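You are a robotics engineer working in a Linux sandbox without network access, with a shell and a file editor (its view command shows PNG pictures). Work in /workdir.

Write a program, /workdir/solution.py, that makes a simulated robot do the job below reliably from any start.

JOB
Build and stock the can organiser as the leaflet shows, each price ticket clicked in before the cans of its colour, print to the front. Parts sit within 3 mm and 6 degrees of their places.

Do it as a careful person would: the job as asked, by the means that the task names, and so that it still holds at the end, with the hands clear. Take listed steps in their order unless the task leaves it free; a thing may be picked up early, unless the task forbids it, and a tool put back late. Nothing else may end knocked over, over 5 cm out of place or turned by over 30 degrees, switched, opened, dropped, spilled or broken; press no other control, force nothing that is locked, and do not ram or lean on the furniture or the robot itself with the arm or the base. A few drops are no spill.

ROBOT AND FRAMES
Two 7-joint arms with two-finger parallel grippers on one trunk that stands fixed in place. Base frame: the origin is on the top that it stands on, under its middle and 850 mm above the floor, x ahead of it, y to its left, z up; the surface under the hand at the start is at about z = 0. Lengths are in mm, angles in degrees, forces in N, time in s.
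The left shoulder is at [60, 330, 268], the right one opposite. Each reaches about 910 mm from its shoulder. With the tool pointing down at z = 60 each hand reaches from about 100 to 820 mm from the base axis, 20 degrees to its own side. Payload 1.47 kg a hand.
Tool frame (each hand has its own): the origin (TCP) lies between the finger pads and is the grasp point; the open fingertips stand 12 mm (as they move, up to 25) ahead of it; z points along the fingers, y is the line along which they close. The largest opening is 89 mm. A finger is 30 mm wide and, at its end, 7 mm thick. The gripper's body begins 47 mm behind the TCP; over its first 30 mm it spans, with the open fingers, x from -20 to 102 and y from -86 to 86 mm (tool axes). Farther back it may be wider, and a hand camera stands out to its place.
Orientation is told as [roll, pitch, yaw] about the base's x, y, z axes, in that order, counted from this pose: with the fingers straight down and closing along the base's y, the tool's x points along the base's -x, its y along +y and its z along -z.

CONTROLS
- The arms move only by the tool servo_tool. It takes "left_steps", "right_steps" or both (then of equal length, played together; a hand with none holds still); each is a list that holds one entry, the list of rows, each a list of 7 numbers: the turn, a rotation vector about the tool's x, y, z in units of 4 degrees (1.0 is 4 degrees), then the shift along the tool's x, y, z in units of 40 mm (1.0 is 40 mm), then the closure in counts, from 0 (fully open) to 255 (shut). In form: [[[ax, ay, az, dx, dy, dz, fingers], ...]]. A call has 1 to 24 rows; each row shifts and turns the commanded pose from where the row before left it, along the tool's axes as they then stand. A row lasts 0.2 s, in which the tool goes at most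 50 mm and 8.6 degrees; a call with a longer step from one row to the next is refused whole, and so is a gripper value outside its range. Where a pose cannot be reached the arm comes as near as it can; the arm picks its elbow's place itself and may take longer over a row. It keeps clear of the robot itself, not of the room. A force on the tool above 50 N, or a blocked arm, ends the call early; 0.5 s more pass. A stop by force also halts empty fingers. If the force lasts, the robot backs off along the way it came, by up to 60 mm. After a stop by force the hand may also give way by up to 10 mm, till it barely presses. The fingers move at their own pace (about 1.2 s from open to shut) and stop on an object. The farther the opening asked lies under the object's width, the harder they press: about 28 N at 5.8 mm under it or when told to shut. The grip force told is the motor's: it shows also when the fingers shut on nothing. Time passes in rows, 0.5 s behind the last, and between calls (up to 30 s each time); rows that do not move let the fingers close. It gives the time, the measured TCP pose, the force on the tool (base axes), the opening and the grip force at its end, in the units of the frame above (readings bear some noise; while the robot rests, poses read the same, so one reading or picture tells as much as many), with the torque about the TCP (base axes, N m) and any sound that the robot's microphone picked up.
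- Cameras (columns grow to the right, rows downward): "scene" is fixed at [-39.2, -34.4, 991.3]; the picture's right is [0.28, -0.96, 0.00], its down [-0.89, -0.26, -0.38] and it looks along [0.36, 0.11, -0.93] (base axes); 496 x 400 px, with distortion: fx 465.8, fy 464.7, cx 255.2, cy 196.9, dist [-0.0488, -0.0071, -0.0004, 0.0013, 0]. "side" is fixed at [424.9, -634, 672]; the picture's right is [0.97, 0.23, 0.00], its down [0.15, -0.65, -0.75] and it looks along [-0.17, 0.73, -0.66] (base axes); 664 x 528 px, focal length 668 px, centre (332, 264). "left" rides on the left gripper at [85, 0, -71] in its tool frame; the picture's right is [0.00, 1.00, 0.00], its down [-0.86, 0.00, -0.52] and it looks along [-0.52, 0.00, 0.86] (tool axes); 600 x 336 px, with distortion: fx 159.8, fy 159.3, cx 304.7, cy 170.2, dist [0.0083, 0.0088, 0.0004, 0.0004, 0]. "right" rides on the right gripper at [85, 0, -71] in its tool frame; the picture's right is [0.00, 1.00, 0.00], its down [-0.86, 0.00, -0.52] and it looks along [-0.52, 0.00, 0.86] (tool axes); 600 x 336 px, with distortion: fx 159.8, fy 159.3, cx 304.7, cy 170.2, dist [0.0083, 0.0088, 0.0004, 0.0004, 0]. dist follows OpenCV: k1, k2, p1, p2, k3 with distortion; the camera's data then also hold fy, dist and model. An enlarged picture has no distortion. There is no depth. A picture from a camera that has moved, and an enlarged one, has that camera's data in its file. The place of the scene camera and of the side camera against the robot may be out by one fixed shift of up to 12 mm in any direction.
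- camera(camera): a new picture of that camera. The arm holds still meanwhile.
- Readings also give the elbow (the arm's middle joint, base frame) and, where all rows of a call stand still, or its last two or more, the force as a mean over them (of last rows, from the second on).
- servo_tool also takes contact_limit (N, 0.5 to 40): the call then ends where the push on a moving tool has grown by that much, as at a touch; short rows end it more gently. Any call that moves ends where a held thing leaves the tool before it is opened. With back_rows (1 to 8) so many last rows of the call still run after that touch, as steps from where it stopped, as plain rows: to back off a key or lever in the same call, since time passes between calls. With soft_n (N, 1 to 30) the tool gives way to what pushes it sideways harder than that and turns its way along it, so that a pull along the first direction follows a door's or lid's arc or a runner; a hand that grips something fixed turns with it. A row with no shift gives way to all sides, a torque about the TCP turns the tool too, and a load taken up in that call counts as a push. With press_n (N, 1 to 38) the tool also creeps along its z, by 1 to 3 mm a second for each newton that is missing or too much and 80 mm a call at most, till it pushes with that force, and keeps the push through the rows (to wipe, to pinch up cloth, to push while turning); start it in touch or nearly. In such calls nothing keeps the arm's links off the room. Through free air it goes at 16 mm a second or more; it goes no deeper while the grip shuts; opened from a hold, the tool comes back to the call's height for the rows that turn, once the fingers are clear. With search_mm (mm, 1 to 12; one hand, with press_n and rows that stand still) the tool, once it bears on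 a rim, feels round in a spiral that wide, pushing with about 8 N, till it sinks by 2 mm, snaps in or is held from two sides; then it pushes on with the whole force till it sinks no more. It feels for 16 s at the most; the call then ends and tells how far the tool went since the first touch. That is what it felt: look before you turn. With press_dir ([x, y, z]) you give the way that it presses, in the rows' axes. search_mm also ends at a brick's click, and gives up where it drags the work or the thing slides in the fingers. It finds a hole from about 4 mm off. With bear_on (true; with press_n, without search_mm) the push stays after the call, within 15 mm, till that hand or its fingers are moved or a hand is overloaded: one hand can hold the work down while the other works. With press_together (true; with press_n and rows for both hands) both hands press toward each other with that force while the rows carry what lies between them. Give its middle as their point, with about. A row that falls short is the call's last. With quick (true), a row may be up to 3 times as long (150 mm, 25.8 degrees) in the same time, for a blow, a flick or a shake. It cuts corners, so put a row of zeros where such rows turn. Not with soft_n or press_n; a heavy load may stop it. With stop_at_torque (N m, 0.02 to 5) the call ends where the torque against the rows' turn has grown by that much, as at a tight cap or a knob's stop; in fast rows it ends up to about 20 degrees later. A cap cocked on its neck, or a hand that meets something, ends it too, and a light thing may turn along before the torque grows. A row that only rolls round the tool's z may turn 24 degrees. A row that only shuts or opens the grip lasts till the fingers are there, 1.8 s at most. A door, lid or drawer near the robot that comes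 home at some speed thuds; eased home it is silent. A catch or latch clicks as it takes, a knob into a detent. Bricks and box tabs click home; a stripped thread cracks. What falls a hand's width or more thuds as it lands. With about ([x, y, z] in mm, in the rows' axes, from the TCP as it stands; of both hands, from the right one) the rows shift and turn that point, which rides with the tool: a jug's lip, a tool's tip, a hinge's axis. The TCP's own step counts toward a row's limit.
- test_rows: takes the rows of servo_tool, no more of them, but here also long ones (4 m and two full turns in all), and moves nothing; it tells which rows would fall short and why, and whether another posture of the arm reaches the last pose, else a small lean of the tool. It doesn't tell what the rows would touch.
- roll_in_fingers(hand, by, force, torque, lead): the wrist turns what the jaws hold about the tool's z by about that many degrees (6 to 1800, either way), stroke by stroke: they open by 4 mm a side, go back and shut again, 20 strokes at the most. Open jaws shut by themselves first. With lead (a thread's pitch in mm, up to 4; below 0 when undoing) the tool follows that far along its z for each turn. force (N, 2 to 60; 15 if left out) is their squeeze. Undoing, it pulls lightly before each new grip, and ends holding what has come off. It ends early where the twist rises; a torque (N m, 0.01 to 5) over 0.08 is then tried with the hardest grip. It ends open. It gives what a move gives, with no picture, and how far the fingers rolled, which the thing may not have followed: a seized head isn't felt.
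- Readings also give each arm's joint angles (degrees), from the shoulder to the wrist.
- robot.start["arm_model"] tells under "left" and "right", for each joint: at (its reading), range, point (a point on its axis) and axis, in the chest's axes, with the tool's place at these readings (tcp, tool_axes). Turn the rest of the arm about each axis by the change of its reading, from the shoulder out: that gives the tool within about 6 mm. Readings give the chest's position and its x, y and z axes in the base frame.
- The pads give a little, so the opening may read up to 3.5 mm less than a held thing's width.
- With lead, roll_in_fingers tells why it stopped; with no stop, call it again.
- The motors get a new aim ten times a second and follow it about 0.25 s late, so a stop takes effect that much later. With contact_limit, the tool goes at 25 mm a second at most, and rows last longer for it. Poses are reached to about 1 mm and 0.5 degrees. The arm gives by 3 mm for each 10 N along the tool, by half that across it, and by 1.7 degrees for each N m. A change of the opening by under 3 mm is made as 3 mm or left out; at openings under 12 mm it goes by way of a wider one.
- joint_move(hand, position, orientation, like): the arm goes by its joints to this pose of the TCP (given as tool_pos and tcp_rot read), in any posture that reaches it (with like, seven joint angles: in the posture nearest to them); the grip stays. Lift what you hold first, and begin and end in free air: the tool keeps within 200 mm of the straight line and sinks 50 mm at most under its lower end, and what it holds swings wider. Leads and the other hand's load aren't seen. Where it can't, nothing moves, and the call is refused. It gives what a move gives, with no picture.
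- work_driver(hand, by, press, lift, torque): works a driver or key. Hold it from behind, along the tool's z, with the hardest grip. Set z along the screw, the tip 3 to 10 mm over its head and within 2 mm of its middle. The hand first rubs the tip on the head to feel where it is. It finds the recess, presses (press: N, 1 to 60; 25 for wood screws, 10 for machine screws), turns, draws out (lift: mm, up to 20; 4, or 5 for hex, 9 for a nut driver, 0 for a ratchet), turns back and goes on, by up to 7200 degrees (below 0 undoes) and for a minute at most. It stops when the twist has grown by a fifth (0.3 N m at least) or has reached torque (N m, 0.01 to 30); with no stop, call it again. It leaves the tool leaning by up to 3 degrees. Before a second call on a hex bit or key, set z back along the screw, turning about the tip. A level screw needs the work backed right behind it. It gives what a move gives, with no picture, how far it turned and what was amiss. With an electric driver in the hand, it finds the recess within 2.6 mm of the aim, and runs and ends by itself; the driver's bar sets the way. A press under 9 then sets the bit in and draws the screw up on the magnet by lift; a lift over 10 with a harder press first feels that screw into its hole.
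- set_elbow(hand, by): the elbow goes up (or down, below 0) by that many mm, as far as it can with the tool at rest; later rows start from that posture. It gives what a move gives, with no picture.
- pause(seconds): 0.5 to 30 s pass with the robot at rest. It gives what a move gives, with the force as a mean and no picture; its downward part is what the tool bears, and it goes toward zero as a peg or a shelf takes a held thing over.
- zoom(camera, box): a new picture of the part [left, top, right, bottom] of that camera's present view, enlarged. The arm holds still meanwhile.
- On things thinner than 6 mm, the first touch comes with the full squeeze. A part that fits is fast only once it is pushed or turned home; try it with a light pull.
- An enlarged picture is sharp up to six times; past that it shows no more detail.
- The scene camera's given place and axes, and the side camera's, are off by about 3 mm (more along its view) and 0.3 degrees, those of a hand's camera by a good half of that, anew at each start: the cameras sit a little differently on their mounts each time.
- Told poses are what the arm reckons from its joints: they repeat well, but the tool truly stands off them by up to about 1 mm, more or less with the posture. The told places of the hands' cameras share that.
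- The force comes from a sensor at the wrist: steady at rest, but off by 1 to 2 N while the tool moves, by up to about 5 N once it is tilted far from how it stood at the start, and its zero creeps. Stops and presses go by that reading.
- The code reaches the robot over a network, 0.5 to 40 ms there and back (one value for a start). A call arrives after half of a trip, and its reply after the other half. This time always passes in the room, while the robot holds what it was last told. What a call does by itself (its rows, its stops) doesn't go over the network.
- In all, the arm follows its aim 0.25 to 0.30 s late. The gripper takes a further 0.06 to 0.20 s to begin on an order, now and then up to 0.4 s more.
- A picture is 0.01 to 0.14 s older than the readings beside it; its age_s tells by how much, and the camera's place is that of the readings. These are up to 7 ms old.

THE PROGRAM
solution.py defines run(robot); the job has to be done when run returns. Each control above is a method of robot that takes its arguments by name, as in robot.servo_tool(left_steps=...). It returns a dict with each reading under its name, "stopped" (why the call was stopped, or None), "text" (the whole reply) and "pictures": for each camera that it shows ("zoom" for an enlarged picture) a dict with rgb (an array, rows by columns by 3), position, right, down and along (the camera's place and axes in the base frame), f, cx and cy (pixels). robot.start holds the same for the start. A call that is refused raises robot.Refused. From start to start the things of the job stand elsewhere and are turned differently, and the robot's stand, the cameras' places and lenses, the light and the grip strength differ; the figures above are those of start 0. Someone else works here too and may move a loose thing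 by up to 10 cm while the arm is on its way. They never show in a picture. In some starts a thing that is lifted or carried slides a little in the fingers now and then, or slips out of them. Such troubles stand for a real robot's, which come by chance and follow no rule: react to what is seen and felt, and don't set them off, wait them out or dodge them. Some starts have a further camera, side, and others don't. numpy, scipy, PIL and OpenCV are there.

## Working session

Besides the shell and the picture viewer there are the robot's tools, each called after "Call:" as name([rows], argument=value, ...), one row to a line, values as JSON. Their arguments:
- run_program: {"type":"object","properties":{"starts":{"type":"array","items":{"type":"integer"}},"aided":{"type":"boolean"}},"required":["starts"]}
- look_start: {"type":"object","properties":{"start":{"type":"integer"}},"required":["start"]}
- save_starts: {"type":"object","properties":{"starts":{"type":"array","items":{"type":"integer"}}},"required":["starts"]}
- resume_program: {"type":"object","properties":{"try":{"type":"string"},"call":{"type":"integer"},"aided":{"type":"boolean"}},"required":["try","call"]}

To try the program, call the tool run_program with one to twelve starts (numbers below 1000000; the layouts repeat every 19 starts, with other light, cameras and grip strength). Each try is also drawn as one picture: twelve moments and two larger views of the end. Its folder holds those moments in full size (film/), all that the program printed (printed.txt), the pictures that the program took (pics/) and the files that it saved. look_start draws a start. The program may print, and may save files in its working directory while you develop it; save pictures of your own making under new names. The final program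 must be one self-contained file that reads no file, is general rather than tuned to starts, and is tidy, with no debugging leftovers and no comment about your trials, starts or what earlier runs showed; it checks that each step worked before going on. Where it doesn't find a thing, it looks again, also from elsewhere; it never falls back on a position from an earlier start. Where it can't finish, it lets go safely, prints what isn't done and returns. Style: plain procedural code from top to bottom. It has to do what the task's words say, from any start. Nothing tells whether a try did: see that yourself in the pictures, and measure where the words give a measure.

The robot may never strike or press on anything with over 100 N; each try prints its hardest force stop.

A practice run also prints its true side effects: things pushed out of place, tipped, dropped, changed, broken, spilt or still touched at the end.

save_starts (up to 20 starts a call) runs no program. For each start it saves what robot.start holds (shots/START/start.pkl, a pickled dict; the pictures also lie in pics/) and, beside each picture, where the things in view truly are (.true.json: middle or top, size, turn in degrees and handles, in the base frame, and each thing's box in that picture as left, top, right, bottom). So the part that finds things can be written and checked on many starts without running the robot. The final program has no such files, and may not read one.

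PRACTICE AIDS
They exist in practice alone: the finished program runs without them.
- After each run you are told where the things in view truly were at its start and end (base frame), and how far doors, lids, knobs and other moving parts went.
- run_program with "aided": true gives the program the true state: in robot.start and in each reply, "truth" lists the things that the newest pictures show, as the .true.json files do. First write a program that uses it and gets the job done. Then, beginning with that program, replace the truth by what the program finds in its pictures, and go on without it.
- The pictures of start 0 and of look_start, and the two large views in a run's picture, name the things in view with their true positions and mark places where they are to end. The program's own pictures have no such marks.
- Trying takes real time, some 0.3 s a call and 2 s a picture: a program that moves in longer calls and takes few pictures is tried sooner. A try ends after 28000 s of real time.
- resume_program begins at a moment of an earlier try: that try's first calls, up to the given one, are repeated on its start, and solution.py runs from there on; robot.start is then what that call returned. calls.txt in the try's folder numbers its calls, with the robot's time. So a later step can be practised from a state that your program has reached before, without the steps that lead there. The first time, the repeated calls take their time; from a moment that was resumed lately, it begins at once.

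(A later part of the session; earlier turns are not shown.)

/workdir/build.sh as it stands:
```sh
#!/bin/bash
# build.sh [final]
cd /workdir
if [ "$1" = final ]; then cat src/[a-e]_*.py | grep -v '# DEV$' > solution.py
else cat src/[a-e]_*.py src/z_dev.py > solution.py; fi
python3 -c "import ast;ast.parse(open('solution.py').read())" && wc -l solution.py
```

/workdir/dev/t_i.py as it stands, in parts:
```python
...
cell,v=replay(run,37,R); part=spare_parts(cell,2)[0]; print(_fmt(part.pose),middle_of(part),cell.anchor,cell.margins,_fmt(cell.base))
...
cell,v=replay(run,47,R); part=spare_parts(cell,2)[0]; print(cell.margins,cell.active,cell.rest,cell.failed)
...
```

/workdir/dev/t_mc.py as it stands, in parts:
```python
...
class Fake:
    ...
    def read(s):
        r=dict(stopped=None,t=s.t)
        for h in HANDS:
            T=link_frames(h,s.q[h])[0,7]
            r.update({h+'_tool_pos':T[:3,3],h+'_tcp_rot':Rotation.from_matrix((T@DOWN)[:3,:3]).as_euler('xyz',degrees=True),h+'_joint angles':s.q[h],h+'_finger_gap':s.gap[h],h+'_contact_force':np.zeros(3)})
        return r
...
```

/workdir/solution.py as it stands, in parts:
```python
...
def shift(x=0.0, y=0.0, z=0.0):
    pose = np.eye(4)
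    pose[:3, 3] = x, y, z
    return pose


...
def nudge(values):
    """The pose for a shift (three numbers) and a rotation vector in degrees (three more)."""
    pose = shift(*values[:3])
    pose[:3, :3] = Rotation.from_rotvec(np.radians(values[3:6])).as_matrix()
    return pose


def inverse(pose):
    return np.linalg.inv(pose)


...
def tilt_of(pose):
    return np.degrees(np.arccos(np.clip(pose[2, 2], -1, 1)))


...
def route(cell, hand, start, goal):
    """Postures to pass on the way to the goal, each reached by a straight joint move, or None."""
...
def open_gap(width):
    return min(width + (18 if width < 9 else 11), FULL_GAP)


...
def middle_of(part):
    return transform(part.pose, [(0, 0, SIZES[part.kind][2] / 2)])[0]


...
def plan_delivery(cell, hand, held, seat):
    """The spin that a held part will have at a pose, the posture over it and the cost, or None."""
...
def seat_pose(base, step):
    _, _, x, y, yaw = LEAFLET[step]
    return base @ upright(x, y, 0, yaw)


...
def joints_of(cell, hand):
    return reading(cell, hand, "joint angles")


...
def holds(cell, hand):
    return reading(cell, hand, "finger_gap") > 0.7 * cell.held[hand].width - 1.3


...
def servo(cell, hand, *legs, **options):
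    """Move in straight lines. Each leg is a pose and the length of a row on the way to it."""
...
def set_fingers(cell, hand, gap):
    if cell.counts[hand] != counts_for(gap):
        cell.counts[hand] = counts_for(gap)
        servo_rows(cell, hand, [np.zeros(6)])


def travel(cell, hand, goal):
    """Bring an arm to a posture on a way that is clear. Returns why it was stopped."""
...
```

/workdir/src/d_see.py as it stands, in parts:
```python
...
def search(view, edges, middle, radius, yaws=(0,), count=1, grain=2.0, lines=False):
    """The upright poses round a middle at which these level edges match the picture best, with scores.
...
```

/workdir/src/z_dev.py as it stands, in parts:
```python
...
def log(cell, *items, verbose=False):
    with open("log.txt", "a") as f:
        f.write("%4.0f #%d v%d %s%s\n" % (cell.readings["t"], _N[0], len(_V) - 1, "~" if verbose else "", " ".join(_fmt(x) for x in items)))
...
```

```bash
cd /workdir && cat src/c_move.py; sed -n 1,110p src/a_model.py
```

```text
# ---------------------------------------------------------------------------------------------
# Moving

def call(cell, control, **arguments):
    """Use one of the robot's controls and keep its readings."""
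    reply = getattr(cell.robot, control)(**arguments)
    cell.readings.update(reply)
    cell.heard += [sound for sound in ("snap", "thud") if sound in str(reply.get("heard"))]
    for hand, held in cell.held.items():
        if held:
            held.part.pose = tool_pose(cell, hand) @ held.in_hand
    return reply


def reading(cell, hand, name):
    return np.array(cell.readings[f"{hand}_{name}"], float)


def joints_of(cell, hand):
    return reading(cell, hand, "joint angles")


def tool_pose(cell, hand):
    return shift(*reading(cell, hand, "tool_pos")) @ turn("xyz", reading(cell, hand, "tcp_rot")) @ DOWN


def holds(cell, hand):
    return reading(cell, hand, "finger_gap") > 0.7 * cell.held[hand].width - 1.3


def counts_for(gap):
    return int(np.clip(round((FULL_GAP - gap) / GAP_PER_COUNT), 0, SHUT))


def servo_rows(cell, hand, rows, **options):
    """Play rows of turn and shift with the fingers as last ordered. Returns why they were stopped."""
    rows = [[*map(float, row), cell.counts[hand]] for row in rows]
    for first in range(0, len(rows), 24):
        reply = call(cell, "servo_tool", **{f"{hand}_steps": [rows[first:first + 24]]}, **options)
        if reply["stopped"]:
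            cell.aim[hand] = tool_pose(cell, hand)
            return reply["stopped"]
    return None


def servo(cell, hand, *legs, **options):
    """Move in straight lines. Each leg is a pose and the length of a row on the way to it."""
    rows = []
    for goal, stride in legs:
        step = inverse(cell.aim[hand]) @ goal
        twist = Rotation.from_matrix(step[:3, :3]).as_rotvec()
        distance, angle = apart(cell.aim[hand], goal)
        count = int(np.ceil(max(distance / stride, angle / 8, 1)))
        for i in range(count):
            along = Rotation.from_rotvec(-twist * i / count).apply(step[:3, 3])
            rows.append(np.r_[np.degrees(twist) / 4, along / 40] / count)
        cell.aim[hand] = goal
    return servo_rows(cell, hand, rows, **options)


def set_fingers(cell, hand, gap):
    if cell.counts[hand] != counts_for(gap):
        cell.counts[hand] = counts_for(gap)
        servo_rows(cell, hand, [np.zeros(6)])


def travel(cell, hand, goal):
    """Bring an arm to a posture on a way that is clear. Returns why it was stopped."""
    corners = route(cell, hand, joints_of(cell, hand), goal)
    if corners is None:
        log(cell, "NO WAY", hand, joints_of(cell, hand), goal)  # DEV
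        return "no clear way"
    # Only on short moves does the arm surely keep to the straight line between two postures.
    stops = [joints_of(cell, hand)]
    for corner in corners:
        places = link_frames(hand, np.linspace(stops[-1], corner, 9))[:, 7, :3, 3]
        length = np.linalg.norm(np.diff(places, axis=0), axis=1).sum()
        count = int(max(length / 230, np.abs(corner - stops[-1])[:6].max() / 50)) + 1
        stops += list(np.linspace(stops[-1], corner, count + 1)[1:])
    for joints in stops[1:]:
        pose = link_frames(hand, joints)[0, 7]
        angles = Rotation.from_matrix((pose @ DOWN)[:3, :3]).as_euler("xyz", degrees=True)
        try:
            reply = call(cell, "joint_move", hand=hand, position=pose[:3, 3].tolist(),
                         orientation=angles.tolist(), like=joints.tolist())
        except cell.robot.Refused as refusal:
            log(cell, "REFUSED", hand, joints, str(refusal)[:200])  # DEV
            return str(refusal)
        cell.aim[hand] = tool_pose(cell, hand) if reply["stopped"] else pose
        if reply["stopped"] or np.abs(joints_of(cell, hand) - joints)[4:].max() > 60:
            return reply["stopped"] or "the arm took another posture"
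    return None


def arrive(cell, hand, posture):
    """Travel to a posture, and note it as one to avoid if that fails. Returns whether the arm is there."""
    stopped = travel(cell, hand, posture)
    if stopped and (not cell.held[hand] or holds(cell, hand)):
        cell.failed[hand].append(posture)
    return not stopped


def take_turn(cell, hand):
    """Make room for this arm by sending the other one to its rest."""
    if np.abs(joints_of(cell, other(hand)) - cell.rest[other(hand)]).max() > 5:
        stopped = travel(cell, other(hand), cell.rest[other(hand)])
        if stopped:
            raise RuntimeError(f"the {other(hand)} arm cannot get out of the way: {stopped}")
        cell.rest[other(hand)] = joints_of(cell, other(hand))
    cell.active = hand


def hover(cell, hand, poses, height=0):
    """Bring a hand this high over the one of these poses that is easiest to take. Returns whether it did."""
    blocks = obstacles(cell)
    idle = arm_as_balls(cell, other(hand), cell.rest[other(hand)])
    options = []
    for pose in poses:
        if tool_gaps(blocks, shift(z=height) @ pose[None], tool_balls(FULL_GAP)).min() > 10:
            joints, cost = stances(blocks, hand, idle, pose, (0, 0, height))
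            options += zip(cost + travel_time(joints_of(cell, hand), joints), joints)
    if options:
        take_turn(cell, hand)
    options.sort(key=lambda option: option[0])
    return any(travel(cell, hand, joints) is None for _, joints in options[:3])
"""Build and stock the can organiser.

The hand cameras find the rack, the base, the cans and the tickets by fitting their outlines. Then the
leaflet's steps are done in order: each part is measured, gripped, carried, put in by feel and checked.
Parts that slip out are looked for and picked up again; parts that lean or stand aside are righted.

Lengths are in mm and angles in degrees. A pose is a 4 x 4 matrix in the robot's base frame.
A part's own frame lies in the middle of its body's lower face, x along its width and z up.
"""
from functools import lru_cache
from itertools import islice, product
from types import SimpleNamespace

import cv2
import numpy as np
from scipy.ndimage import gaussian_filter
from scipy.optimize import least_squares
from scipy.spatial.distance import cdist
from scipy.spatial.transform import Rotation

HANDS = ("left", "right")
PLATES = ("tall stop", "low stop", "divider")

# Width, thickness and height of each body, the cut at its top corners, and where its tabs are.
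SIZES = {"tall stop": (52, 4, 75), "low stop": (52, 4, 40), "divider": (140, 4, 55),
         "ticket": (47.8, 7.4, 30), "can": (53, 53, 111)}
CORNER_CUTS = {"tall stop": 8, "low stop": 8, "divider": 15, "ticket": 1}
TABS = {"tall stop": (0,), "low stop": (0,), "divider": (-40, 40), "ticket": (0,), "can": ()}
TAB_WIDTH, TAB_DEPTH = 24, 10
SLOT_SIZE = (24.6, 4.6)
# A ticket's label: corners. A can's rim: radii. Its pull tab: size and middle.
LABEL = np.array([(-20.1, -3.7, 2.8), (-20.1, -3.7, 23.4), (20.1, -3.7, 23.4), (20.1, -3.7, 2.8)])
RIM_RADII = (21, 21.4, 21.8, 22.2, 22.6)
PULL_TAB = ((13.4, 24), (0, -6.2, 108.7))
# Height and radius of a can's foot and heel, of its sleeve's hem, shoulder and neck, and of its rim.
CAN_RINGS = ((0, 19), (12, 26.5), (17.5, 26.5), (95, 26.5), (104.5, 22.8), (111, 22.3))
# Weights on red, green and blue that make a thing of each colour stand out from grey.
TINTS = {"red": (1, -0.5, -0.5), "green": (-0.7, 1, -0.3), "blue": (-0.8, 0, 0.8),
         "orange": (0.7, 0, -0.7), "white": (0.33, 0.33, 0.33), "black": (-0.33, -0.33, -0.33)}

# The organiser's base: x runs from its front edge to the back, y to the left.
BASE_SIZE = (190, 226, 18)
LANES = {"black": 66, "orange": 0, "blue": -66}
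TOLERANCE = 3
# The leaflet's steps in order: kind of part, colour, and x, y and yaw of its place on the base.
LEAFLET = (
    [("tall stop", "red", 62, y, -90) for y in (0, -66, 66)]
    + [("low stop", "green", -54, y, -90) for y in (-66, 0, 66)]
    + [("divider", "white", 8, y, 0) for y in (-99, -33, 33, 99)]
    + [("can", colour, 31.5, LANES[colour], 0) for colour in ("orange", "blue", "black")]
    + [("can", colour, -23.6, LANES[colour], 0) for colour in ("orange", "blue", "black")]
    + [("ticket", colour, -80, LANES[colour], -90) for colour in ("blue", "orange", "black")])

# The rack that the plates come in, and the tray with the cans and tickets.
CARRIER_TOP = 16
CARRIER_SIZE = (262, 222)
TRAY_FROM_RACK = (-10, -514, 0)
RACK_SLOTS = ([("tall stop", "red", -58, y, -90) for y in (-72, 0, 72)]
              + [("low stop", "green", -103, y, -90) for y in (-72, 0, 72)]
              + [("divider", "white", 47, y, 0) for y in (-84, -28, 28, 84)])
TICKET_ROW, TICKET_PITCH = -100, 72

# Furniture and goods to keep clear of, as two corners of a box, counted from the rack's middle.
KEEP_OUT = [
    ((-148, 183, 0), (400, 253, 1000)),      # side frame of the shelf
    ((-198, 173, 0), (-143, 273, 180)),      # packets that hang on it
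    ((-800, 305, 0), (400, 400, 1000)),      # curtain
    ((322, -1200, 0), (420, 253, 1000)),     # back rail and wall
    ((-5, -1200, 0), (330, -665, 280)),      # bottles
    ((-125, -1200, 0), (0, -720, 135)),      # other cans
    ((147, -505, 0), (330, 0, 60)),          # the leaning leaflet, in steps
    ((175, -505, 0), (330, 0, 130)),
    ((210, -505, 0), (330, 0, 200)),
    ((245, -505, 0), (330, 0, 275))]
# Room to leave to the furniture and to the idle arm: as wanted, and at the least.
MARGINS = ((15, 22), (3, 18))

# The arms: shoulder, step from each joint to the next, joint ranges, and capsules round the links
# of the left arm (link, two ends in that link's frame, radius). The right arm is its mirror image.
SHOULDERS = {"left": (60, 330, 268), "right": (60, -330, 268)}
JOINT_STEPS = [(0, 0, 0), (0, 0, 0), (0, 0, 293), (52.5, 0, 0), (-77.5, 0, 342.5), (0, 0, 0),
               (-76, 0, 97)]
TOOL_LENGTH = 149.9
JOINT_LOW = np.array([-170, -110, -150, 15, -130, -60, -171])
JOINT_HIGH = np.array([170, 110, 150, 176, 130, 150, 171])
# A posture in which the arm is at ease, and how far each joint may be from it where the hands meet.
EASY_JOINTS = np.array([35, -5, -15, 110, 0, 70, 0])
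EASY_SPAN = np.array([75, 45, 80, 48, 100, 52, 160])
LINK_CAPSULES = [
    (0, (0, 0, -100), (0, 0, 0), 50), (0, (0, 10, 0), (0, -50, 0), 50),
    (1, (0, -85, 0), (0, -85, 90), 52), (1, (0, -85, 100), (0, 0, 130), 50),
    (1, (0, 0, 130), (0, 0, 200), 48),
    (2, (0, 0, -93), (52, 0, 0), 48), (2, (52, 0, 0), (52, 30, 0), 48),
    (3, (0, 75, 0), (-67, 70, 57), 48), (3, (-77, 70, 67), (-77, 0, 77), 46),
    (3, (-77, 0, 77), (-77, 0, 177), 46),
    (4, (0, 0, -165), (0, 55, -75), 40), (4, (0, 55, -75), (0, 70, 0), 34),
    (5, (0, 40, 0), (0, -10, 0), 40), (5, (0, 0, 0), (-76, 0, 5), 42),
    (5, (-76, 0, -5), (-76, 0, 95), 42)]

# The grippers.
FULL_GAP, GAP_PER_COUNT, SHUT = 88.7, 0.348, 255
FINGER_WIDTH = 30
# How far a held part may have slid down in the fingers.
SAG = 20


# ---------------------------------------------------------------------------------------------
# Poses

def shift(x=0.0, y=0.0, z=0.0):
```

```bash
cd /workdir && cat > /tmp/slips.py <<'E'
import glob,re,os
rows=[]
for d in sorted(glob.glob('runs/*_start*')):
    f=d+'/log.txt'
    if not os.path.exists(f): continue
    L=open(f).read().splitlines()
    if any('FORCED' in l for l in L): continue
    kind=None; tg=None
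    for i,l in enumerate(L):
        m=re.search(r' (\d+) (tall stop|low stop|divider|can|ticket) (\w+) (left|right)',l)
        if m: kind=m.group(1)+' '+m.group(2)
        if ' grip ' in l:
            try: tg=float(l.split()[0])
            except: pass
        if 'SLIPPED OUT' in l:
            t=float(l.split()[0])
            nxt=[x for x in L[i+1:i+4] if 'LOST' in x]
            print(d[5:],kind,'dt',None if tg is None else t-tg,'|',(L[i-1] if 'STOP' in L[i-1] else L[i-2])[14:60],'|',nxt[0][14:100] if nxt else '')
E
python3 /tmp/slips.py | grep -v "^00" | cut -c1-200 | tail -60; ls runs | wc -l
```

```text
021_start38 0 divider dt 21.0 | STOP servo_tool stopped in row 5 (left hand):  | LOST divider white <357.3 335.9 16.0|0.0> ()
021_start38 0 tall stop dt 45.0 | STOP servo_tool stopped in row 2 (right hand): | LOST tall stop red <251.3 379.0 16.0|-90.2> ()
021_start41 0 tall stop dt 79.0 | STOP servo_tool stopped in row 5 (left hand):  | 
022_start59 3 low stop dt 1.0 | STOP servo_tool stopped in row 6 (right hand): | 
022_start59 5 low stop dt 2.0 | STOP servo_tool stopped in row 6 (right hand): | 
022_start59 15 can dt 2.0 | STOP servo_tool stopped in row 6 (left hand):  | 
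022_start65 10 can dt 1.0 | STOP servo_tool stopped in row 6 (left hand):  | 
022_start65 10 can dt 2.0 | STOP servo_tool stopped in row 6 (left hand):  | 
028_start100 10 can dt 2.0 | STOP servo_tool stopped in row 6 (left hand):  | 
028_start106 9 divider dt 2.0 | STOP servo_tool stopped in row 5 (left hand):  | 
028_start108 14 can dt 15.0 |   load  | LOST can blue <279.7 -7.1 16.0|51.0> (323.4 217.4 153.5) ()
028_start111 8 divider dt 2.0 | STOP servo_tool stopped in row 5 (left hand):  | 
028_start111 13 can dt 14.0 |   load  | LOST can orange <279.7 64.7 16.0|25.0> (264.1 221.2 152.6) ()
029_start117 6 divider dt 2.0 | STOP servo_tool stopped in row 5 (left hand):  | 
029_start122 7 divider dt 1.0 | STOP servo_tool stopped in row 5 (left hand):  | 
029_start126 3 low stop dt 2.0 | STOP servo_tool stopped in row 5 (left hand):  | 
029_start126 3 low stop dt 1.0 | STOP servo_tool stopped in row 5 (left hand):  | 
029_start126 7 divider dt 2.0 | STOP servo_tool stopped in row 5 (left hand):  | 
029_start127 3 low stop dt 10.0 | HEARD thud | LOST low stop green <205.2 579.6 16.0|-89.8> (326.3 187.5 126.4) (thud)
029_start130 1 tall stop dt 5.0 | TOP joint_move stopped (left hand): the held t | OST tall stop red <249.8 507.3 16.0|-90.0> (332.6 305.8 126.6) (thud)
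029_start130 6 divider dt 2.0 | STOP servo_tool stopped in row 5 (left hand):  | 
030_start141 11 can dt 3.0 | STOP joint_move stopped (left hand): the held  | LOST can blue <380.1 -78.7 16.0|24.0> (405.4 59.4 166.4) (thud)
030_start141 11 can dt 2.0 | STOP servo_tool stopped in row 6 (left hand):  | 
031_start209 3 low stop dt 6.0 | STOP joint_move stopped (right hand): the held | LOST low stop green <205.0 379.0 16.0|-89.8> (244.8 88.1 135.8) (thud)
031_start212 3 low stop dt 1.0 | STOP servo_tool stopped in row 5 (left hand):  | 
031_start213 10 can dt 2.0 | STOP servo_tool stopped in row 5 (left hand):  | 
031_start221 0 tall stop dt 2.0 | TOP servo_tool stopped in row 5 (left hand): t | 
031_start222 7 divider dt 1.0 | STOP servo_tool stopped in row 5 (left hand):  | 
038_start304 7 divider dt 1.0 | STOP servo_tool stopped in row 5 (left hand):  | 
038_start304 12 can dt 2.0 | STOP servo_tool stopped in row 6 (left hand):  | 
038_start304 13 can dt 2.0 | STOP servo_tool stopped in row 6 (left hand):  | LOST can orange <274.7 -130.5 16.0|30.0> None (thud)
038_start307 3 low stop dt 2.0 | STOP joint_move stopped (left hand): the held  | 
038_start309 10 can dt 2.0 | STOP servo_tool stopped in row 5 (left hand):  | 
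038_start309 10 can dt 2.0 | STOP servo_tool stopped in row 5 (left hand):  | 
038_start311 15 can dt 2.0 | STOP servo_tool stopped in row 6 (left hand):  | LOST can black <369.9 -76.8 16.0|82.0> None ()
038_start313 5 low stop dt 10.0 | STOP joint_move stopped (left hand): the held  | LOST low stop green <187.8 345.3 16.0|-95.3> (213.7 222.0 126.8) (thud)
038_start313 13 can dt 2.0 | STOP servo_tool stopped in row 5 (right hand): | 
039_start311 1 tall stop dt 2.0 | TOP servo_tool stopped in row 5 (left hand): t | 
039_start311 1 tall stop dt 6.0 | STOP joint_move stopped (left hand): the held  | LOST tall stop red <242.1 389.6 18.4|179.5> (292.0 233.9 190.9) (thud)
039_start311 14 can dt 3.0 | STOP joint_move stopped (left hand): the held  | LOST can blue <280.5 -157.0 16.0|51.0> (300.2 -69.3 162.1) (thud)
165
```

```bash
cd /workdir && cp -r src src_bak_039 && cat > dev/x_drop6.py <<'E'


_deliver = deliver
_todo = {}
def _drop(cell, step, mode):
    rng = _todo["rng"]; hand = cell.active; held = cell.held[hand]; part = held.part
    h = 0
    if mode == "transit":
        plan = plan_delivery(cell, hand, held, seat_pose(cell.base, step))
        if not plan: return
        way = route(cell, hand, joints_of(cell, hand), plan.posture)
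        h = rng.uniform(0.1, 0.9)
        pts = np.array([joints_of(cell, hand)] + way)
        travel(cell, hand, np.array([np.interp(h * (len(pts) - 1), range(len(pts)), pts[:, k]) for k in range(7)]))
    over = cell.aim[hand]
    at = shift(*middle_of(part)); a = rng.uniform(0, 2 * np.pi); size = rng.uniform(14, 26) if mode == "lift" else rng.uniform(5, 20)
    servo(cell, hand, (at @ nudge([0, 0, 0, size * np.cos(a), size * np.sin(a), 0]) @ inverse(at) @ over, 30))
    log(cell, "FORCED DROP", mode, h, middle_of(part), tilt_of(part.pose))
    set_fingers(cell, hand, open_gap(held.width) + 14)
    servo(cell, hand, (over, 30))
    set_fingers(cell, hand, 0)


def deliver(cell, step, stopover, fallen):
    mode = None if fallen else _todo.pop(step, None)
    if mode and holds(cell, cell.active):
        _drop(cell, step, mode)
    return _deliver(cell, step, stopover, fallen)


_survey = survey
def survey(cell):
    _survey(cell)
    rng = _todo["rng"] = np.random.default_rng(int(abs(cell.corrections["left"][0, 3]) * 1000))
    for step in (rng.integers(10, 13), rng.integers(13, 16)):
        _todo[int(step)] = str(rng.choice(["lift", "lift", "transit"]))
E
./build.sh && cat dev/x_drop6.py >> solution.py
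```

```text
2470 solution.py
```

Call:
run_program(starts=[209,210,211,212,213,100,101,102,103,104,105,106])

```text
start 209: the program ran to its end; ended at 596 s after 437 calls; force stops 0; side effects: none; picture: runs/040_start209/film.png
truly, at the start (base frame, mm): organiser base middle [287.0, 57.0, 9.0], turned -89.0 degrees; lane divider middle [355.0, 391.0, 39.0], turned 0.0 degrees; lane divider middle [355.0, 335.0, 39.0], turned 0.0 degrees; lane divider middle [355.0, 279.0, 39.0], turned 0.0 degrees; lane divider middle [355.0, 223.0, 39.0], turned 0.0 degrees; low stop middle [205.0, 379.0, 31.0], turned -90.0 degrees; low stop middle [205.0, 307.0, 31.0], turned -90.0 degrees; low stop middle [205.0, 235.0, 31.0], turned -90.0 degrees; tall stop middle [250.0, 379.0, 49.0], turned -90.0 degrees; tall stop middle [250.0, 307.0, 49.0], turned -90.0 degrees; tall stop middle [250.0, 235.0, 49.0], turned -90.0 degrees; stout can middle [285.0, -274.0, 72.0], turned 4.0 degrees; stout can middle [375.0, -124.0, 72.0], turned -21.0 degrees; pale ale can middle [276.0, -130.0, 72.0], turned 29.0 degrees; pale ale can middle [380.0, -196.0, 72.0], turned 4.0 degrees; pilsner can middle [280.0, -202.0, 72.0], turned 54.0 degrees
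truly, at the end (base frame, mm): organiser base middle [287.0, 57.0, 9.0], turned -89.0 degrees; lane divider middle [295.0, -41.0, 41.0], turned -179.0 degrees; lane divider middle [295.0, 25.0, 41.0], turned 1.0 degrees; lane divider middle [294.0, 90.0, 41.0], turned -179.0 degrees; lane divider middle [293.0, 157.0, 41.0], turned 1.0 degrees; low stop middle [233.0, -10.0, 33.0], turned 91.0 degrees; low stop middle [232.0, 57.0, 33.0], turned -89.0 degrees; low stop middle [232.0, 123.0, 33.0], turned -89.0 degrees; tall stop middle [349.0, 59.0, 51.0], turned -89.0 degrees; tall stop middle [349.0, -8.0, 51.0], turned -89.0 degrees; tall stop middle [348.0, 124.0, 51.0], turned -89.0 degrees; stout can middle [344.0, -338.0, 27.0], turned 90.0 degrees; stout can middle [318.0, 124.0, 74.0], turned -2.0 degrees; pale ale can middle [263.0, 57.0, 74.0], turned 1.0 degrees; pale ale can middle [318.0, 58.0, 74.0], turned 0.0 degrees; pilsner can middle [263.0, -9.0, 74.0], turned -6.0 degrees
Stopped: no hand can bring a black can to its place
Not in place: black can, blue ticket, orange ticket, black ticket

start 210: the program ran to its end; ended at 951 s after 641 calls; force stops 0; side effects: none; picture: runs/040_start210/film.png
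truly, at the start (base frame, mm): organiser base middle [266.0, 48.0, 9.0], turned -94.0 degrees; lane divider middle [347.0, 390.0, 39.0], turned -3.0 degrees; lane divider middle [344.0, 334.0, 39.0], turned -3.0 degrees; lane divider middle [341.0, 278.0, 39.0], turned -3.0 degrees; lane divider middle [338.0, 222.0, 39.0], turned -3.0 degrees; low stop middle [197.0, 386.0, 31.0], turned -93.0 degrees; low stop middle [193.0, 314.0, 31.0], turned -93.0 degrees; low stop middle [189.0, 242.0, 31.0], turned -93.0 degrees; tall stop middle [242.0, 384.0, 49.0], turned -93.0 degrees; tall stop middle [238.0, 312.0, 49.0], turned -93.0 degrees; tall stop middle [234.0, 240.0, 49.0], turned -93.0 degrees; stout can middle [274.0, -273.0, 72.0], turned 0.0 degrees; stout can middle [382.0, -121.0, 72.0], turned -96.0 degrees; pale ale can middle [273.0, -129.0, 72.0], turned 25.0 degrees; pale ale can middle [373.0, -201.0, 72.0], turned 0.0 degrees; pilsner can middle [273.0, -201.0, 72.0], turned 50.0 degrees
truly, at the end (base frame, mm): organiser base middle [266.0, 48.0, 9.0], turned -94.0 degrees; lane divider middle [267.0, -51.0, 41.0], turned 176.0 degrees; lane divider middle [272.0, 14.0, 41.0], turned 176.0 degrees; lane divider middle [276.0, 80.0, 41.0], turned 176.0 degrees; lane divider middle [281.0, 146.0, 41.0], turned -4.0 degrees; low stop middle [217.0, 118.0, 33.0], turned -94.0 degrees; low stop middle [208.0, -14.0, 33.0], turned 86.0 degrees; low stop middle [212.0, 52.0, 33.0], turned -94.0 degrees; tall stop middle [328.0, 44.0, 51.0], turned -94.0 degrees; tall stop middle [323.0, -22.0, 51.0], turned -94.0 degrees; tall stop middle [333.0, 109.0, 51.0], turned -94.0 degrees; stout can middle [248.0, 115.0, 74.0], turned -26.0 degrees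; stout can middle [302.0, 112.0, 74.0], turned -4.0 degrees; pale ale can middle [244.0, 49.0, 74.0], turned -5.0 degrees; pale ale can middle [297.0, 46.0, 74.0], turned -4.0 degrees; pilsner can middle [237.0, -16.0, 74.0], turned 13.0 degrees
The organiser is built and stocked.

start 211: the program ran to its end; ended at 984 s after 660 calls; force stops 0; side effects: none; picture: runs/040_start211/film.png
truly, at the start (base frame, mm): organiser base middle [252.0, 72.0, 9.0], turned 175.0 degrees; lane divider middle [354.0, 394.0, 39.0], turned 3.0 degrees; lane divider middle [357.0, 338.0, 39.0], turned 3.0 degrees; lane divider middle [360.0, 282.0, 39.0], turned 3.0 degrees; lane divider middle [363.0, 226.0, 39.0], turned 3.0 degrees; low stop middle [205.0, 375.0, 31.0], turned -87.0 degrees; low stop middle [209.0, 303.0, 31.0], turned -87.0 degrees; low stop middle [212.0, 231.0, 31.0], turned -87.0 degrees; tall stop middle [250.0, 377.0, 49.0], turned -87.0 degrees; tall stop middle [253.0, 305.0, 49.0], turned -87.0 degrees; tall stop middle [257.0, 233.0, 49.0], turned -87.0 degrees; stout can middle [280.0, -279.0, 72.0], turned 0.0 degrees; stout can middle [380.0, -135.0, 72.0], turned -25.0 degrees; pale ale can middle [280.0, -135.0, 72.0], turned 25.0 degrees; pale ale can middle [380.0, -207.0, 72.0], turned 0.0 degrees; pilsner can middle [280.0, -207.0, 72.0], turned 50.0 degrees
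truly, at the end (base frame, mm): organiser base middle [252.0, 72.0, 9.0], turned 175.0 degrees; lane divider middle [153.0, 72.0, 41.0], turned -95.0 degrees; lane divider middle [219.0, 67.0, 41.0], turned -95.0 degrees; lane divider middle [285.0, 62.0, 41.0], turned 85.0 degrees; lane divider middle [351.0, 56.0, 41.0], turned 85.0 degrees; low stop middle [191.0, 132.0, 33.0], turned -5.0 degrees; low stop middle [257.0, 126.0, 33.0], turned 175.0 degrees; low stop middle [322.0, 121.0, 33.0], turned 175.0 degrees; tall stop middle [247.0, 11.0, 51.0], turned -5.0 degrees; tall stop middle [182.0, 16.0, 51.0], turned -5.0 degrees; tall stop middle [313.0, 5.0, 51.0], turned 175.0 degrees; stout can middle [316.0, 36.0, 74.0], turned -96.0 degrees; stout can middle [321.0, 91.0, 74.0], turned -8.0 degrees; pale ale can middle [254.0, 96.0, 74.0], turned -94.0 degrees; pale ale can middle [250.0, 40.0, 74.0], turned -94.0 degrees; pilsner can middle [188.0, 102.0, 74.0], turned -95.0 degrees
The organiser is built and stocked.

start 212: the program ran to its end; ended at 824 s after 593 calls; force stops 0; side effects: none; picture: runs/040_start212/film.png
truly, at the start (base frame, mm): organiser base middle [284.0, 253.0, 9.0], turned -88.0 degrees; lane divider middle [335.0, 597.0, 39.0], turned 4.0 degrees; lane divider middle [339.0, 541.0, 39.0], turned 4.0 degrees; lane divider middle [343.0, 485.0, 39.0], turned 4.0 degrees; lane divider middle [347.0, 429.0, 39.0], turned 4.0 degrees; low stop middle [187.0, 574.0, 31.0], turned -86.0 degrees; low stop middle [192.0, 502.0, 31.0], turned -86.0 degrees; low stop middle [197.0, 430.0, 31.0], turned -86.0 degrees; tall stop middle [232.0, 577.0, 49.0], turned -86.0 degrees; tall stop middle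 [237.0, 505.0, 49.0], turned -86.0 degrees; tall stop middle [242.0, 434.0, 49.0], turned -86.0 degrees; stout can middle [280.0, -79.0, 72.0], turned 0.0 degrees; stout can middle [380.0, 65.0, 72.0], turned -25.0 degrees; pale ale can middle [280.0, 65.0, 72.0], turned 25.0 degrees; pale ale can middle [380.0, -7.0, 72.0], turned 0.0 degrees; pilsner can middle [280.0, -7.0, 72.0], turned 50.0 degrees
truly, at the end (base frame, mm): organiser base middle [330.0, 253.0, 9.0], turned -88.0 degrees; lane divider middle [341.0, 154.0, 41.0], turned -178.0 degrees; lane divider middle [338.0, 220.0, 41.0], turned 2.0 degrees; lane divider middle [336.0, 286.0, 41.0], turned -178.0 degrees; lane divider middle [334.0, 352.0, 41.0], turned 2.0 degrees; low stop middle [278.0, 185.0, 33.0], turned -88.0 degrees; low stop middle [276.0, 250.0, 33.0], turned 92.0 degrees; low stop middle [273.0, 316.0, 33.0], turned 92.0 degrees; tall stop middle [392.0, 255.0, 51.0], turned -88.0 degrees; tall stop middle [394.0, 189.0, 51.0], turned -88.0 degrees; tall stop middle [389.0, 321.0, 51.0], turned -88.0 degrees; stout can middle [359.0, 320.0, 74.0], turned 4.0 degrees; stout can middle [305.0, 318.0, 74.0], turned 2.0 degrees; pale ale can middle [307.0, 252.0, 74.0], turned 2.0 degrees; pale ale can middle [362.0, 254.0, 74.0], turned 3.0 degrees; pilsner can middle [308.0, 185.0, 74.0], turned -152.0 degrees
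The organiser is built and stocked.

start 213: the program ran to its end; ended at 909 s after 644 calls; force stops 0; side effects: none; picture: runs/040_start213/film.png
truly, at the start (base frame, mm): organiser base middle [259.0, 265.0, 9.0], turned -88.0 degrees; lane divider middle [355.0, 591.0, 39.0], turned 0.0 degrees; lane divider middle [355.0, 535.0, 39.0], turned 0.0 degrees; lane divider middle [355.0, 479.0, 39.0], turned 0.0 degrees; lane divider middle [355.0, 423.0, 39.0], turned 0.0 degrees; low stop middle [205.0, 579.0, 31.0], turned -90.0 degrees; low stop middle [205.0, 507.0, 31.0], turned -90.0 degrees; low stop middle [205.0, 435.0, 31.0], turned -90.0 degrees; tall stop middle [250.0, 579.0, 49.0], turned -90.0 degrees; tall stop middle [250.0, 507.0, 49.0], turned -90.0 degrees; tall stop middle [250.0, 435.0, 49.0], turned -90.0 degrees; stout can middle [280.0, -79.0, 72.0], turned 0.0 degrees; stout can middle [364.0, 76.0, 72.0], turned -8.0 degrees; pale ale can middle [280.0, 65.0, 72.0], turned 25.0 degrees; pale ale can middle [380.0, -7.0, 72.0], turned 0.0 degrees; pilsner can middle [280.0, -7.0, 72.0], turned 50.0 degrees
truly, at the end (base frame, mm): organiser base middle [349.0, 267.0, 9.0], turned -89.0 degrees; lane divider middle [358.0, 168.0, 41.0], turned 1.0 degrees; lane divider middle [357.0, 234.0, 41.0], turned 1.0 degrees; lane divider middle [356.0, 300.0, 41.0], turned 1.0 degrees; lane divider middle [354.0, 366.0, 41.0], turned 1.0 degrees; low stop middle [296.0, 200.0, 33.0], turned -89.0 degrees; low stop middle [295.0, 266.0, 33.0], turned 91.0 degrees; low stop middle [293.0, 332.0, 33.0], turned -89.0 degrees; tall stop middle [411.0, 269.0, 51.0], turned -89.0 degrees; tall stop middle [412.0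, 203.0, 51.0], turned -89.0 degrees; tall stop middle [409.0, 334.0, 51.0], turned -89.0 degrees; stout can middle [379.0, 334.0, 74.0], turned 1.0 degrees; stout can middle [325.0, 333.0, 74.0], turned 1.0 degrees; pale ale can middle [326.0, 267.0, 74.0], turned -1.0 degrees; pale ale can middle [380.0, 268.0, 74.0], turned 3.0 degrees; pilsner can middle [382.0, 202.0, 74.0], turned 2.0 degrees
The organiser is built and stocked.

start 100: the program ran to its end; ended at 912 s after 635 calls; force stops 0; side effects: none; picture: runs/040_start100/film.png
truly, at the start (base frame, mm): organiser base middle [240.0, 96.0, 9.0], turned -84.0 degrees; lane divider middle [409.0, 444.0, 39.0], turned -3.0 degrees; lane divider middle [406.0, 388.0, 39.0], turned -3.0 degrees; lane divider middle [403.0, 332.0, 39.0], turned -3.0 degrees; lane divider middle [400.0, 276.0, 39.0], turned -3.0 degrees; low stop middle [259.0, 440.0, 31.0], turned -93.0 degrees; low stop middle [255.0, 368.0, 31.0], turned -93.0 degrees; low stop middle [251.0, 296.0, 31.0], turned -93.0 degrees; tall stop middle [304.0, 438.0, 49.0], turned -93.0 degrees; tall stop middle [300.0, 366.0, 49.0], turned -93.0 degrees; tall stop middle [296.0, 294.0, 49.0], turned -93.0 degrees; stout can middle [330.0, -229.0, 72.0], turned 0.0 degrees; stout can middle [430.0, -85.0, 72.0], turned -25.0 degrees; pale ale can middle [330.0, -85.0, 72.0], turned 25.0 degrees; pale ale can middle [430.0, -157.0, 72.0], turned 0.0 degrees; pilsner can middle [330.0, -157.0, 72.0], turned 50.0 degrees
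truly, at the end (base frame, mm): organiser base middle [241.0, 96.0, 9.0], turned -84.0 degrees; lane divider middle [259.0, -2.0, 41.0], turned -174.0 degrees; lane divider middle [252.0, 64.0, 41.0], turned -174.0 degrees; lane divider middle [245.0, 130.0, 41.0], turned -174.0 degrees; lane divider middle [238.0, 195.0, 41.0], turned 6.0 degrees; low stop middle [194.0, 24.0, 33.0], turned -84.0 degrees; low stop middle [187.0, 90.0, 33.0], turned 96.0 degrees; low stop middle [180.0, 156.0, 33.0], turned -84.0 degrees; tall stop middle [302.0, 103.0, 51.0], turned -84.0 degrees; tall stop middle [309.0, 36.0, 51.0], turned -84.0 degrees; tall stop middle [295.0, 168.0, 51.0], turned -84.0 degrees; stout can middle [266.0, 163.0, 74.0], turned 7.0 degrees; stout can middle [210.0, 159.0, 74.0], turned 4.0 degrees; pale ale can middle [218.0, 93.0, 74.0], turned 7.0 degrees; pale ale can middle [273.0, 99.0, 74.0], turned 6.0 degrees; pilsner can middle [224.0, 28.0, 74.0], turned -57.0 degrees
The organiser is built and stocked.

start 101: the program ran to its end; ended at 637 s after 444 calls; force stops 0; side effects: none; picture: runs/040_start101/film.png
truly, at the start (base frame, mm): organiser base middle [330.0, 260.0, 9.0], turned -94.0 degrees; lane divider middle [416.0, 600.0, 39.0], turned -3.0 degrees; lane divider middle [413.0, 544.0, 39.0], turned -3.0 degrees; lane divider middle [410.0, 488.0, 39.0], turned -3.0 degrees; lane divider middle [407.0, 432.0, 39.0], turned -3.0 degrees; low stop middle [266.0, 596.0, 31.0], turned -93.0 degrees; low stop middle [262.0, 524.0, 31.0], turned -93.0 degrees; low stop middle [258.0, 452.0, 31.0], turned -93.0 degrees; tall stop middle [311.0, 594.0, 49.0], turned -93.0 degrees; tall stop middle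 [307.0, 522.0, 49.0], turned -93.0 degrees; tall stop middle [303.0, 450.0, 49.0], turned -93.0 degrees; stout can middle [329.0, -74.0, 72.0], turned 3.0 degrees; stout can middle [420.0, 75.0, 72.0], turned -22.0 degrees; pale ale can middle [320.0, 69.0, 72.0], turned 28.0 degrees; pale ale can middle [424.0, 4.0, 72.0], turned 3.0 degrees; pilsner can middle [324.0, -2.0, 72.0], turned 53.0 degrees
truly, at the end (base frame, mm): organiser base middle [330.0, 260.0, 9.0], turned -94.0 degrees; lane divider middle [331.0, 163.0, 41.0], turned -4.0 degrees; lane divider middle [336.0, 226.0, 41.0], turned 176.0 degrees; lane divider middle [341.0, 292.0, 41.0], turned -4.0 degrees; lane divider middle [345.0, 358.0, 41.0], turned -4.0 degrees; low stop middle [271.0, 198.0, 33.0], turned -94.0 degrees; low stop middle [276.0, 264.0, 33.0], turned -94.0 degrees; low stop middle [281.0, 330.0, 33.0], turned -94.0 degrees; tall stop middle [392.0, 255.0, 51.0], turned -94.0 degrees; tall stop middle [387.0, 190.0, 51.0], turned -94.0 degrees; tall stop middle [396.0, 321.0, 51.0], turned -94.0 degrees; stout can middle [366.0, 323.0, 74.0], turned -5.0 degrees; stout can middle [424.0, 68.0, 72.0], turned -24.0 degrees; pale ale can middle [307.0, 260.0, 74.0], turned -7.0 degrees; pale ale can middle [362.0, 257.0, 74.0], turned -4.0 degrees; pilsner can middle [357.0, 196.0, 74.0], turned -5.0 degrees
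Stopped: no hand can bring a blue can to its place
Not in place: blue can, black can, blue ticket, orange ticket, black ticket

start 102: the program ran to its end; ended at 608 s after 434 calls; force stops 0; side effects: none; picture: runs/040_start102/film.png
truly, at the start (base frame, mm): organiser base middle [316.0, 103.0, 9.0], turned -87.0 degrees; lane divider middle [358.0, 447.0, 39.0], turned 2.0 degrees; lane divider middle [360.0, 391.0, 39.0], turned 2.0 degrees; lane divider middle [362.0, 335.0, 39.0], turned 2.0 degrees; lane divider middle [365.0, 279.0, 39.0], turned 2.0 degrees; low stop middle [208.0, 429.0, 31.0], turned -88.0 degrees; low stop middle [211.0, 357.0, 31.0], turned -88.0 degrees; low stop middle [214.0, 285.0, 31.0], turned -88.0 degrees; tall stop middle [253.0, 431.0, 49.0], turned -88.0 degrees; tall stop middle [256.0, 359.0, 49.0], turned -88.0 degrees; tall stop middle [259.0, 287.0, 49.0], turned -88.0 degrees; stout can middle [280.0, -229.0, 72.0], turned 0.0 degrees; stout can middle [370.0, -77.0, 72.0], turned 81.0 degrees; pale ale can middle [272.0, -69.0, 72.0], turned -31.0 degrees; pale ale can middle [380.0, -157.0, 72.0], turned 0.0 degrees; pilsner can middle [280.0, -157.0, 72.0], turned 50.0 degrees
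truly, at the end (base frame, mm): organiser base middle [316.0, 103.0, 9.0], turned -87.0 degrees; lane divider middle [328.0, 4.0, 41.0], turned -177.0 degrees; lane divider middle [326.0, 70.0, 41.0], turned 3.0 degrees; lane divider middle [322.0, 136.0, 41.0], turned -177.0 degrees; lane divider middle [319.0, 202.0, 41.0], turned 3.0 degrees; low stop middle [265.0, 34.0, 33.0], turned 93.0 degrees; low stop middle [262.0, 100.0, 33.0], turned -87.0 degrees; low stop middle [258.0, 166.0, 33.0], turned -87.0 degrees; tall stop middle [378.0, 106.0, 51.0], turned -87.0 degrees; tall stop middle [381.0, 40.0, 51.0], turned -87.0 degrees; tall stop middle [374.0, 172.0, 51.0], turned -87.0 degrees; stout can middle [344.0, 171.0, 74.0], turned 3.0 degrees; stout can middle [373.0, -82.0, 72.0], turned 81.0 degrees; pale ale can middle [348.0, 105.0, 74.0], turned 4.0 degrees; pale ale can middle [344.0, -29.0, 35.0], turned -89.0 degrees; pilsner can middle [286.0, -161.0, 72.0], turned 48.0 degrees
Stopped: no hand can bring a orange can to its place
Not in place: orange can, blue can, black can, blue ticket, orange ticket, black ticket

start 103: the program ran to its end; ended at 1285 s after 859 calls; force stops 0; side effects: none; picture: runs/040_start103/film.png
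truly, at the start (base frame, mm): organiser base middle [256.0, 259.0, 9.0], turned -87.0 degrees; lane divider middle [355.0, 591.0, 39.0], turned 0.0 degrees; lane divider middle [355.0, 535.0, 39.0], turned 0.0 degrees; lane divider middle [355.0, 479.0, 39.0], turned 0.0 degrees; lane divider middle [355.0, 423.0, 39.0], turned 0.0 degrees; low stop middle [205.0, 579.0, 31.0], turned -90.0 degrees; low stop middle [205.0, 507.0, 31.0], turned -90.0 degrees; low stop middle [205.0, 435.0, 31.0], turned -90.0 degrees; tall stop middle [250.0, 579.0, 49.0], turned -90.0 degrees; tall stop middle [250.0, 507.0, 49.0], turned -90.0 degrees; tall stop middle [250.0, 435.0, 49.0], turned -90.0 degrees; stout can middle [280.0, -79.0, 72.0], turned 0.0 degrees; stout can middle [380.0, 65.0, 72.0], turned -25.0 degrees; pale ale can middle [267.0, 82.0, 72.0], turned -157.0 degrees; pale ale can middle [380.0, -7.0, 72.0], turned 0.0 degrees; pilsner can middle [280.0, -7.0, 72.0], turned 50.0 degrees
truly, at the end (base frame, mm): organiser base middle [324.0, 259.0, 9.0], turned -88.0 degrees; lane divider middle [337.0, 160.0, 41.0], turned 2.0 degrees; lane divider middle [334.0, 227.0, 41.0], turned -178.0 degrees; lane divider middle [331.0, 292.0, 41.0], turned -178.0 degrees; lane divider middle [329.0, 358.0, 41.0], turned 2.0 degrees; low stop middle [273.0, 191.0, 33.0], turned -88.0 degrees; low stop middle [270.0, 257.0, 33.0], turned 92.0 degrees; low stop middle [268.0, 323.0, 33.0], turned -88.0 degrees; tall stop middle [386.0, 261.0, 51.0], turned -88.0 degrees; tall stop middle [389.0, 196.0, 51.0], turned -88.0 degrees; tall stop middle [384.0, 327.0, 51.0], turned -88.0 degrees; stout can middle [355.0, 326.0, 74.0], turned 4.0 degrees; stout can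 middle [380.0, 65.0, 72.0], turned -25.0 degrees; pale ale can middle [301.0, 258.0, 74.0], turned 5.0 degrees; pale ale can middle [356.0, 260.0, 74.0], turned 2.0 degrees; pilsner can middle [472.0, 58.0, 27.0], turned -1.0 degrees
Stopped: a blue can was not found again
Not in place: blue can, black can, blue ticket, orange ticket, black ticket

start 104: the simulator could not run this start; take another

start 105: the program ran to its end; ended at 1152 s after 724 calls; force stops 0; side effects: pressed on rack left frame with the arm or base; picture: runs/040_start105/film.png
truly, at the start (base frame, mm): organiser base middle [292.0, 208.0, 9.0], turned -93.0 degrees; lane divider middle [355.0, 541.0, 39.0], turned 0.0 degrees; lane divider middle [355.0, 485.0, 39.0], turned 0.0 degrees; lane divider middle [355.0, 429.0, 39.0], turned 0.0 degrees; lane divider middle [355.0, 373.0, 39.0], turned 0.0 degrees; low stop middle [205.0, 529.0, 31.0], turned -90.0 degrees; low stop middle [205.0, 457.0, 31.0], turned -90.0 degrees; low stop middle [205.0, 385.0, 31.0], turned -90.0 degrees; tall stop middle [250.0, 529.0, 49.0], turned -90.0 degrees; tall stop middle [250.0, 457.0, 49.0], turned -90.0 degrees; tall stop middle [250.0, 385.0, 49.0], turned -90.0 degrees; stout can middle [292.0, -123.0, 72.0], turned 2.0 degrees; stout can middle [387.0, 25.0, 72.0], turned -23.0 degrees; pale ale can middle [287.0, 21.0, 72.0], turned 27.0 degrees; pale ale can middle [389.0, -47.0, 72.0], turned 2.0 degrees; pilsner can middle [290.0, -51.0, 72.0], turned 52.0 degrees
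truly, at the end (base frame, mm): organiser base middle [317.0, 208.0, 9.0], turned -93.0 degrees; lane divider middle [320.0, 109.0, 41.0], turned 177.0 degrees; lane divider middle [323.0, 175.0, 41.0], turned 177.0 degrees; lane divider middle [326.0, 241.0, 41.0], turned 178.0 degrees; lane divider middle [329.0, 307.0, 41.0], turned -2.0 degrees; low stop middle [260.0, 145.0, 33.0], turned -93.0 degrees; low stop middle [263.0, 210.0, 33.0], turned 87.0 degrees; low stop middle [266.0, 276.0, 33.0], turned 87.0 degrees; tall stop middle [379.0, 206.0, 51.0], turned -93.0 degrees; tall stop middle [376.0, 139.0, 51.0], turned -93.0 degrees; tall stop middle [382.0, 271.0, 51.0], turned -93.0 degrees; stout can middle [666.0, -102.0, 23.0], turned 0.0 degrees; stout can middle [387.0, 25.0, 72.0], turned -23.0 degrees; pale ale can middle [287.0, 21.0, 72.0], turned 27.0 degrees; pale ale can middle [348.0, 206.0, 74.0], turned -1.0 degrees; pilsner can middle [248.0, -61.0, 58.0], turned 74.0 degrees
Stopped: a black can was not found again
Not in place: black can, orange can, blue can, black can, blue ticket, orange ticket, black ticket

start 106: the program ran to its end; ended at 663 s after 470 calls; force stops 0; side effects: none; picture: runs/040_start106/film.png
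truly, at the start (base frame, mm): organiser base middle [326.0, 107.0, 9.0], turned -93.0 degrees; lane divider middle [390.0, 439.0, 39.0], turned -1.0 degrees; lane divider middle [389.0, 383.0, 39.0], turned -1.0 degrees; lane divider middle [388.0, 327.0, 39.0], turned -1.0 degrees; lane divider middle [386.0, 271.0, 39.0], turned -1.0 degrees; low stop middle [240.0, 431.0, 31.0], turned -91.0 degrees; low stop middle [238.0, 359.0, 31.0], turned -91.0 degrees; low stop middle [237.0, 287.0, 31.0], turned -91.0 degrees; tall stop middle [285.0, 430.0, 49.0], turned -91.0 degrees; tall stop middle [283.0, 358.0, 49.0], turned -91.0 degrees; tall stop middle [282.0, 286.0, 49.0], turned -91.0 degrees; stout can middle [330.0, -226.0, 72.0], turned -1.0 degrees; stout can middle [434.0, -85.0, 72.0], turned -26.0 degrees; pale ale can middle [334.0, -82.0, 72.0], turned 24.0 degrees; pale ale can middle [432.0, -157.0, 72.0], turned -1.0 degrees; pilsner can middle [332.0, -154.0, 72.0], turned 49.0 degrees
truly, at the end (base frame, mm): organiser base middle [326.0, 107.0, 9.0], turned -93.0 degrees; lane divider middle [328.0, 8.0, 41.0], turned -3.0 degrees; lane divider middle [333.0, 73.0, 41.0], turned 177.0 degrees; lane divider middle [337.0, 139.0, 41.0], turned 176.0 degrees; lane divider middle [340.0, 205.0, 41.0], turned -3.0 degrees; low stop middle [269.0, 44.0, 33.0], turned 87.0 degrees; low stop middle [273.0, 110.0, 33.0], turned -93.0 degrees; low stop middle [277.0, 176.0, 33.0], turned -93.0 degrees; tall stop middle [389.0, 103.0, 51.0], turned -93.0 degrees; tall stop middle [385.0, 38.0, 51.0], turned -93.0 degrees; tall stop middle [392.0, 168.0, 51.0], turned -93.0 degrees; stout can middle [363.0, 171.0, 74.0], turned -3.0 degrees;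 stout can middle [352.0, -27.0, 36.0], turned -96.0 degrees; pale ale can middle [303.0, 108.0, 74.0], turned -3.0 degrees; pale ale can middle [358.0, 105.0, 74.0], turned -2.0 degrees; pilsner can middle [353.0, 40.0, 74.0], turned -7.0 degrees
Stopped: no hand can bring a black can to its place
Not in place: black can, blue ticket, orange ticket, black ticket
```

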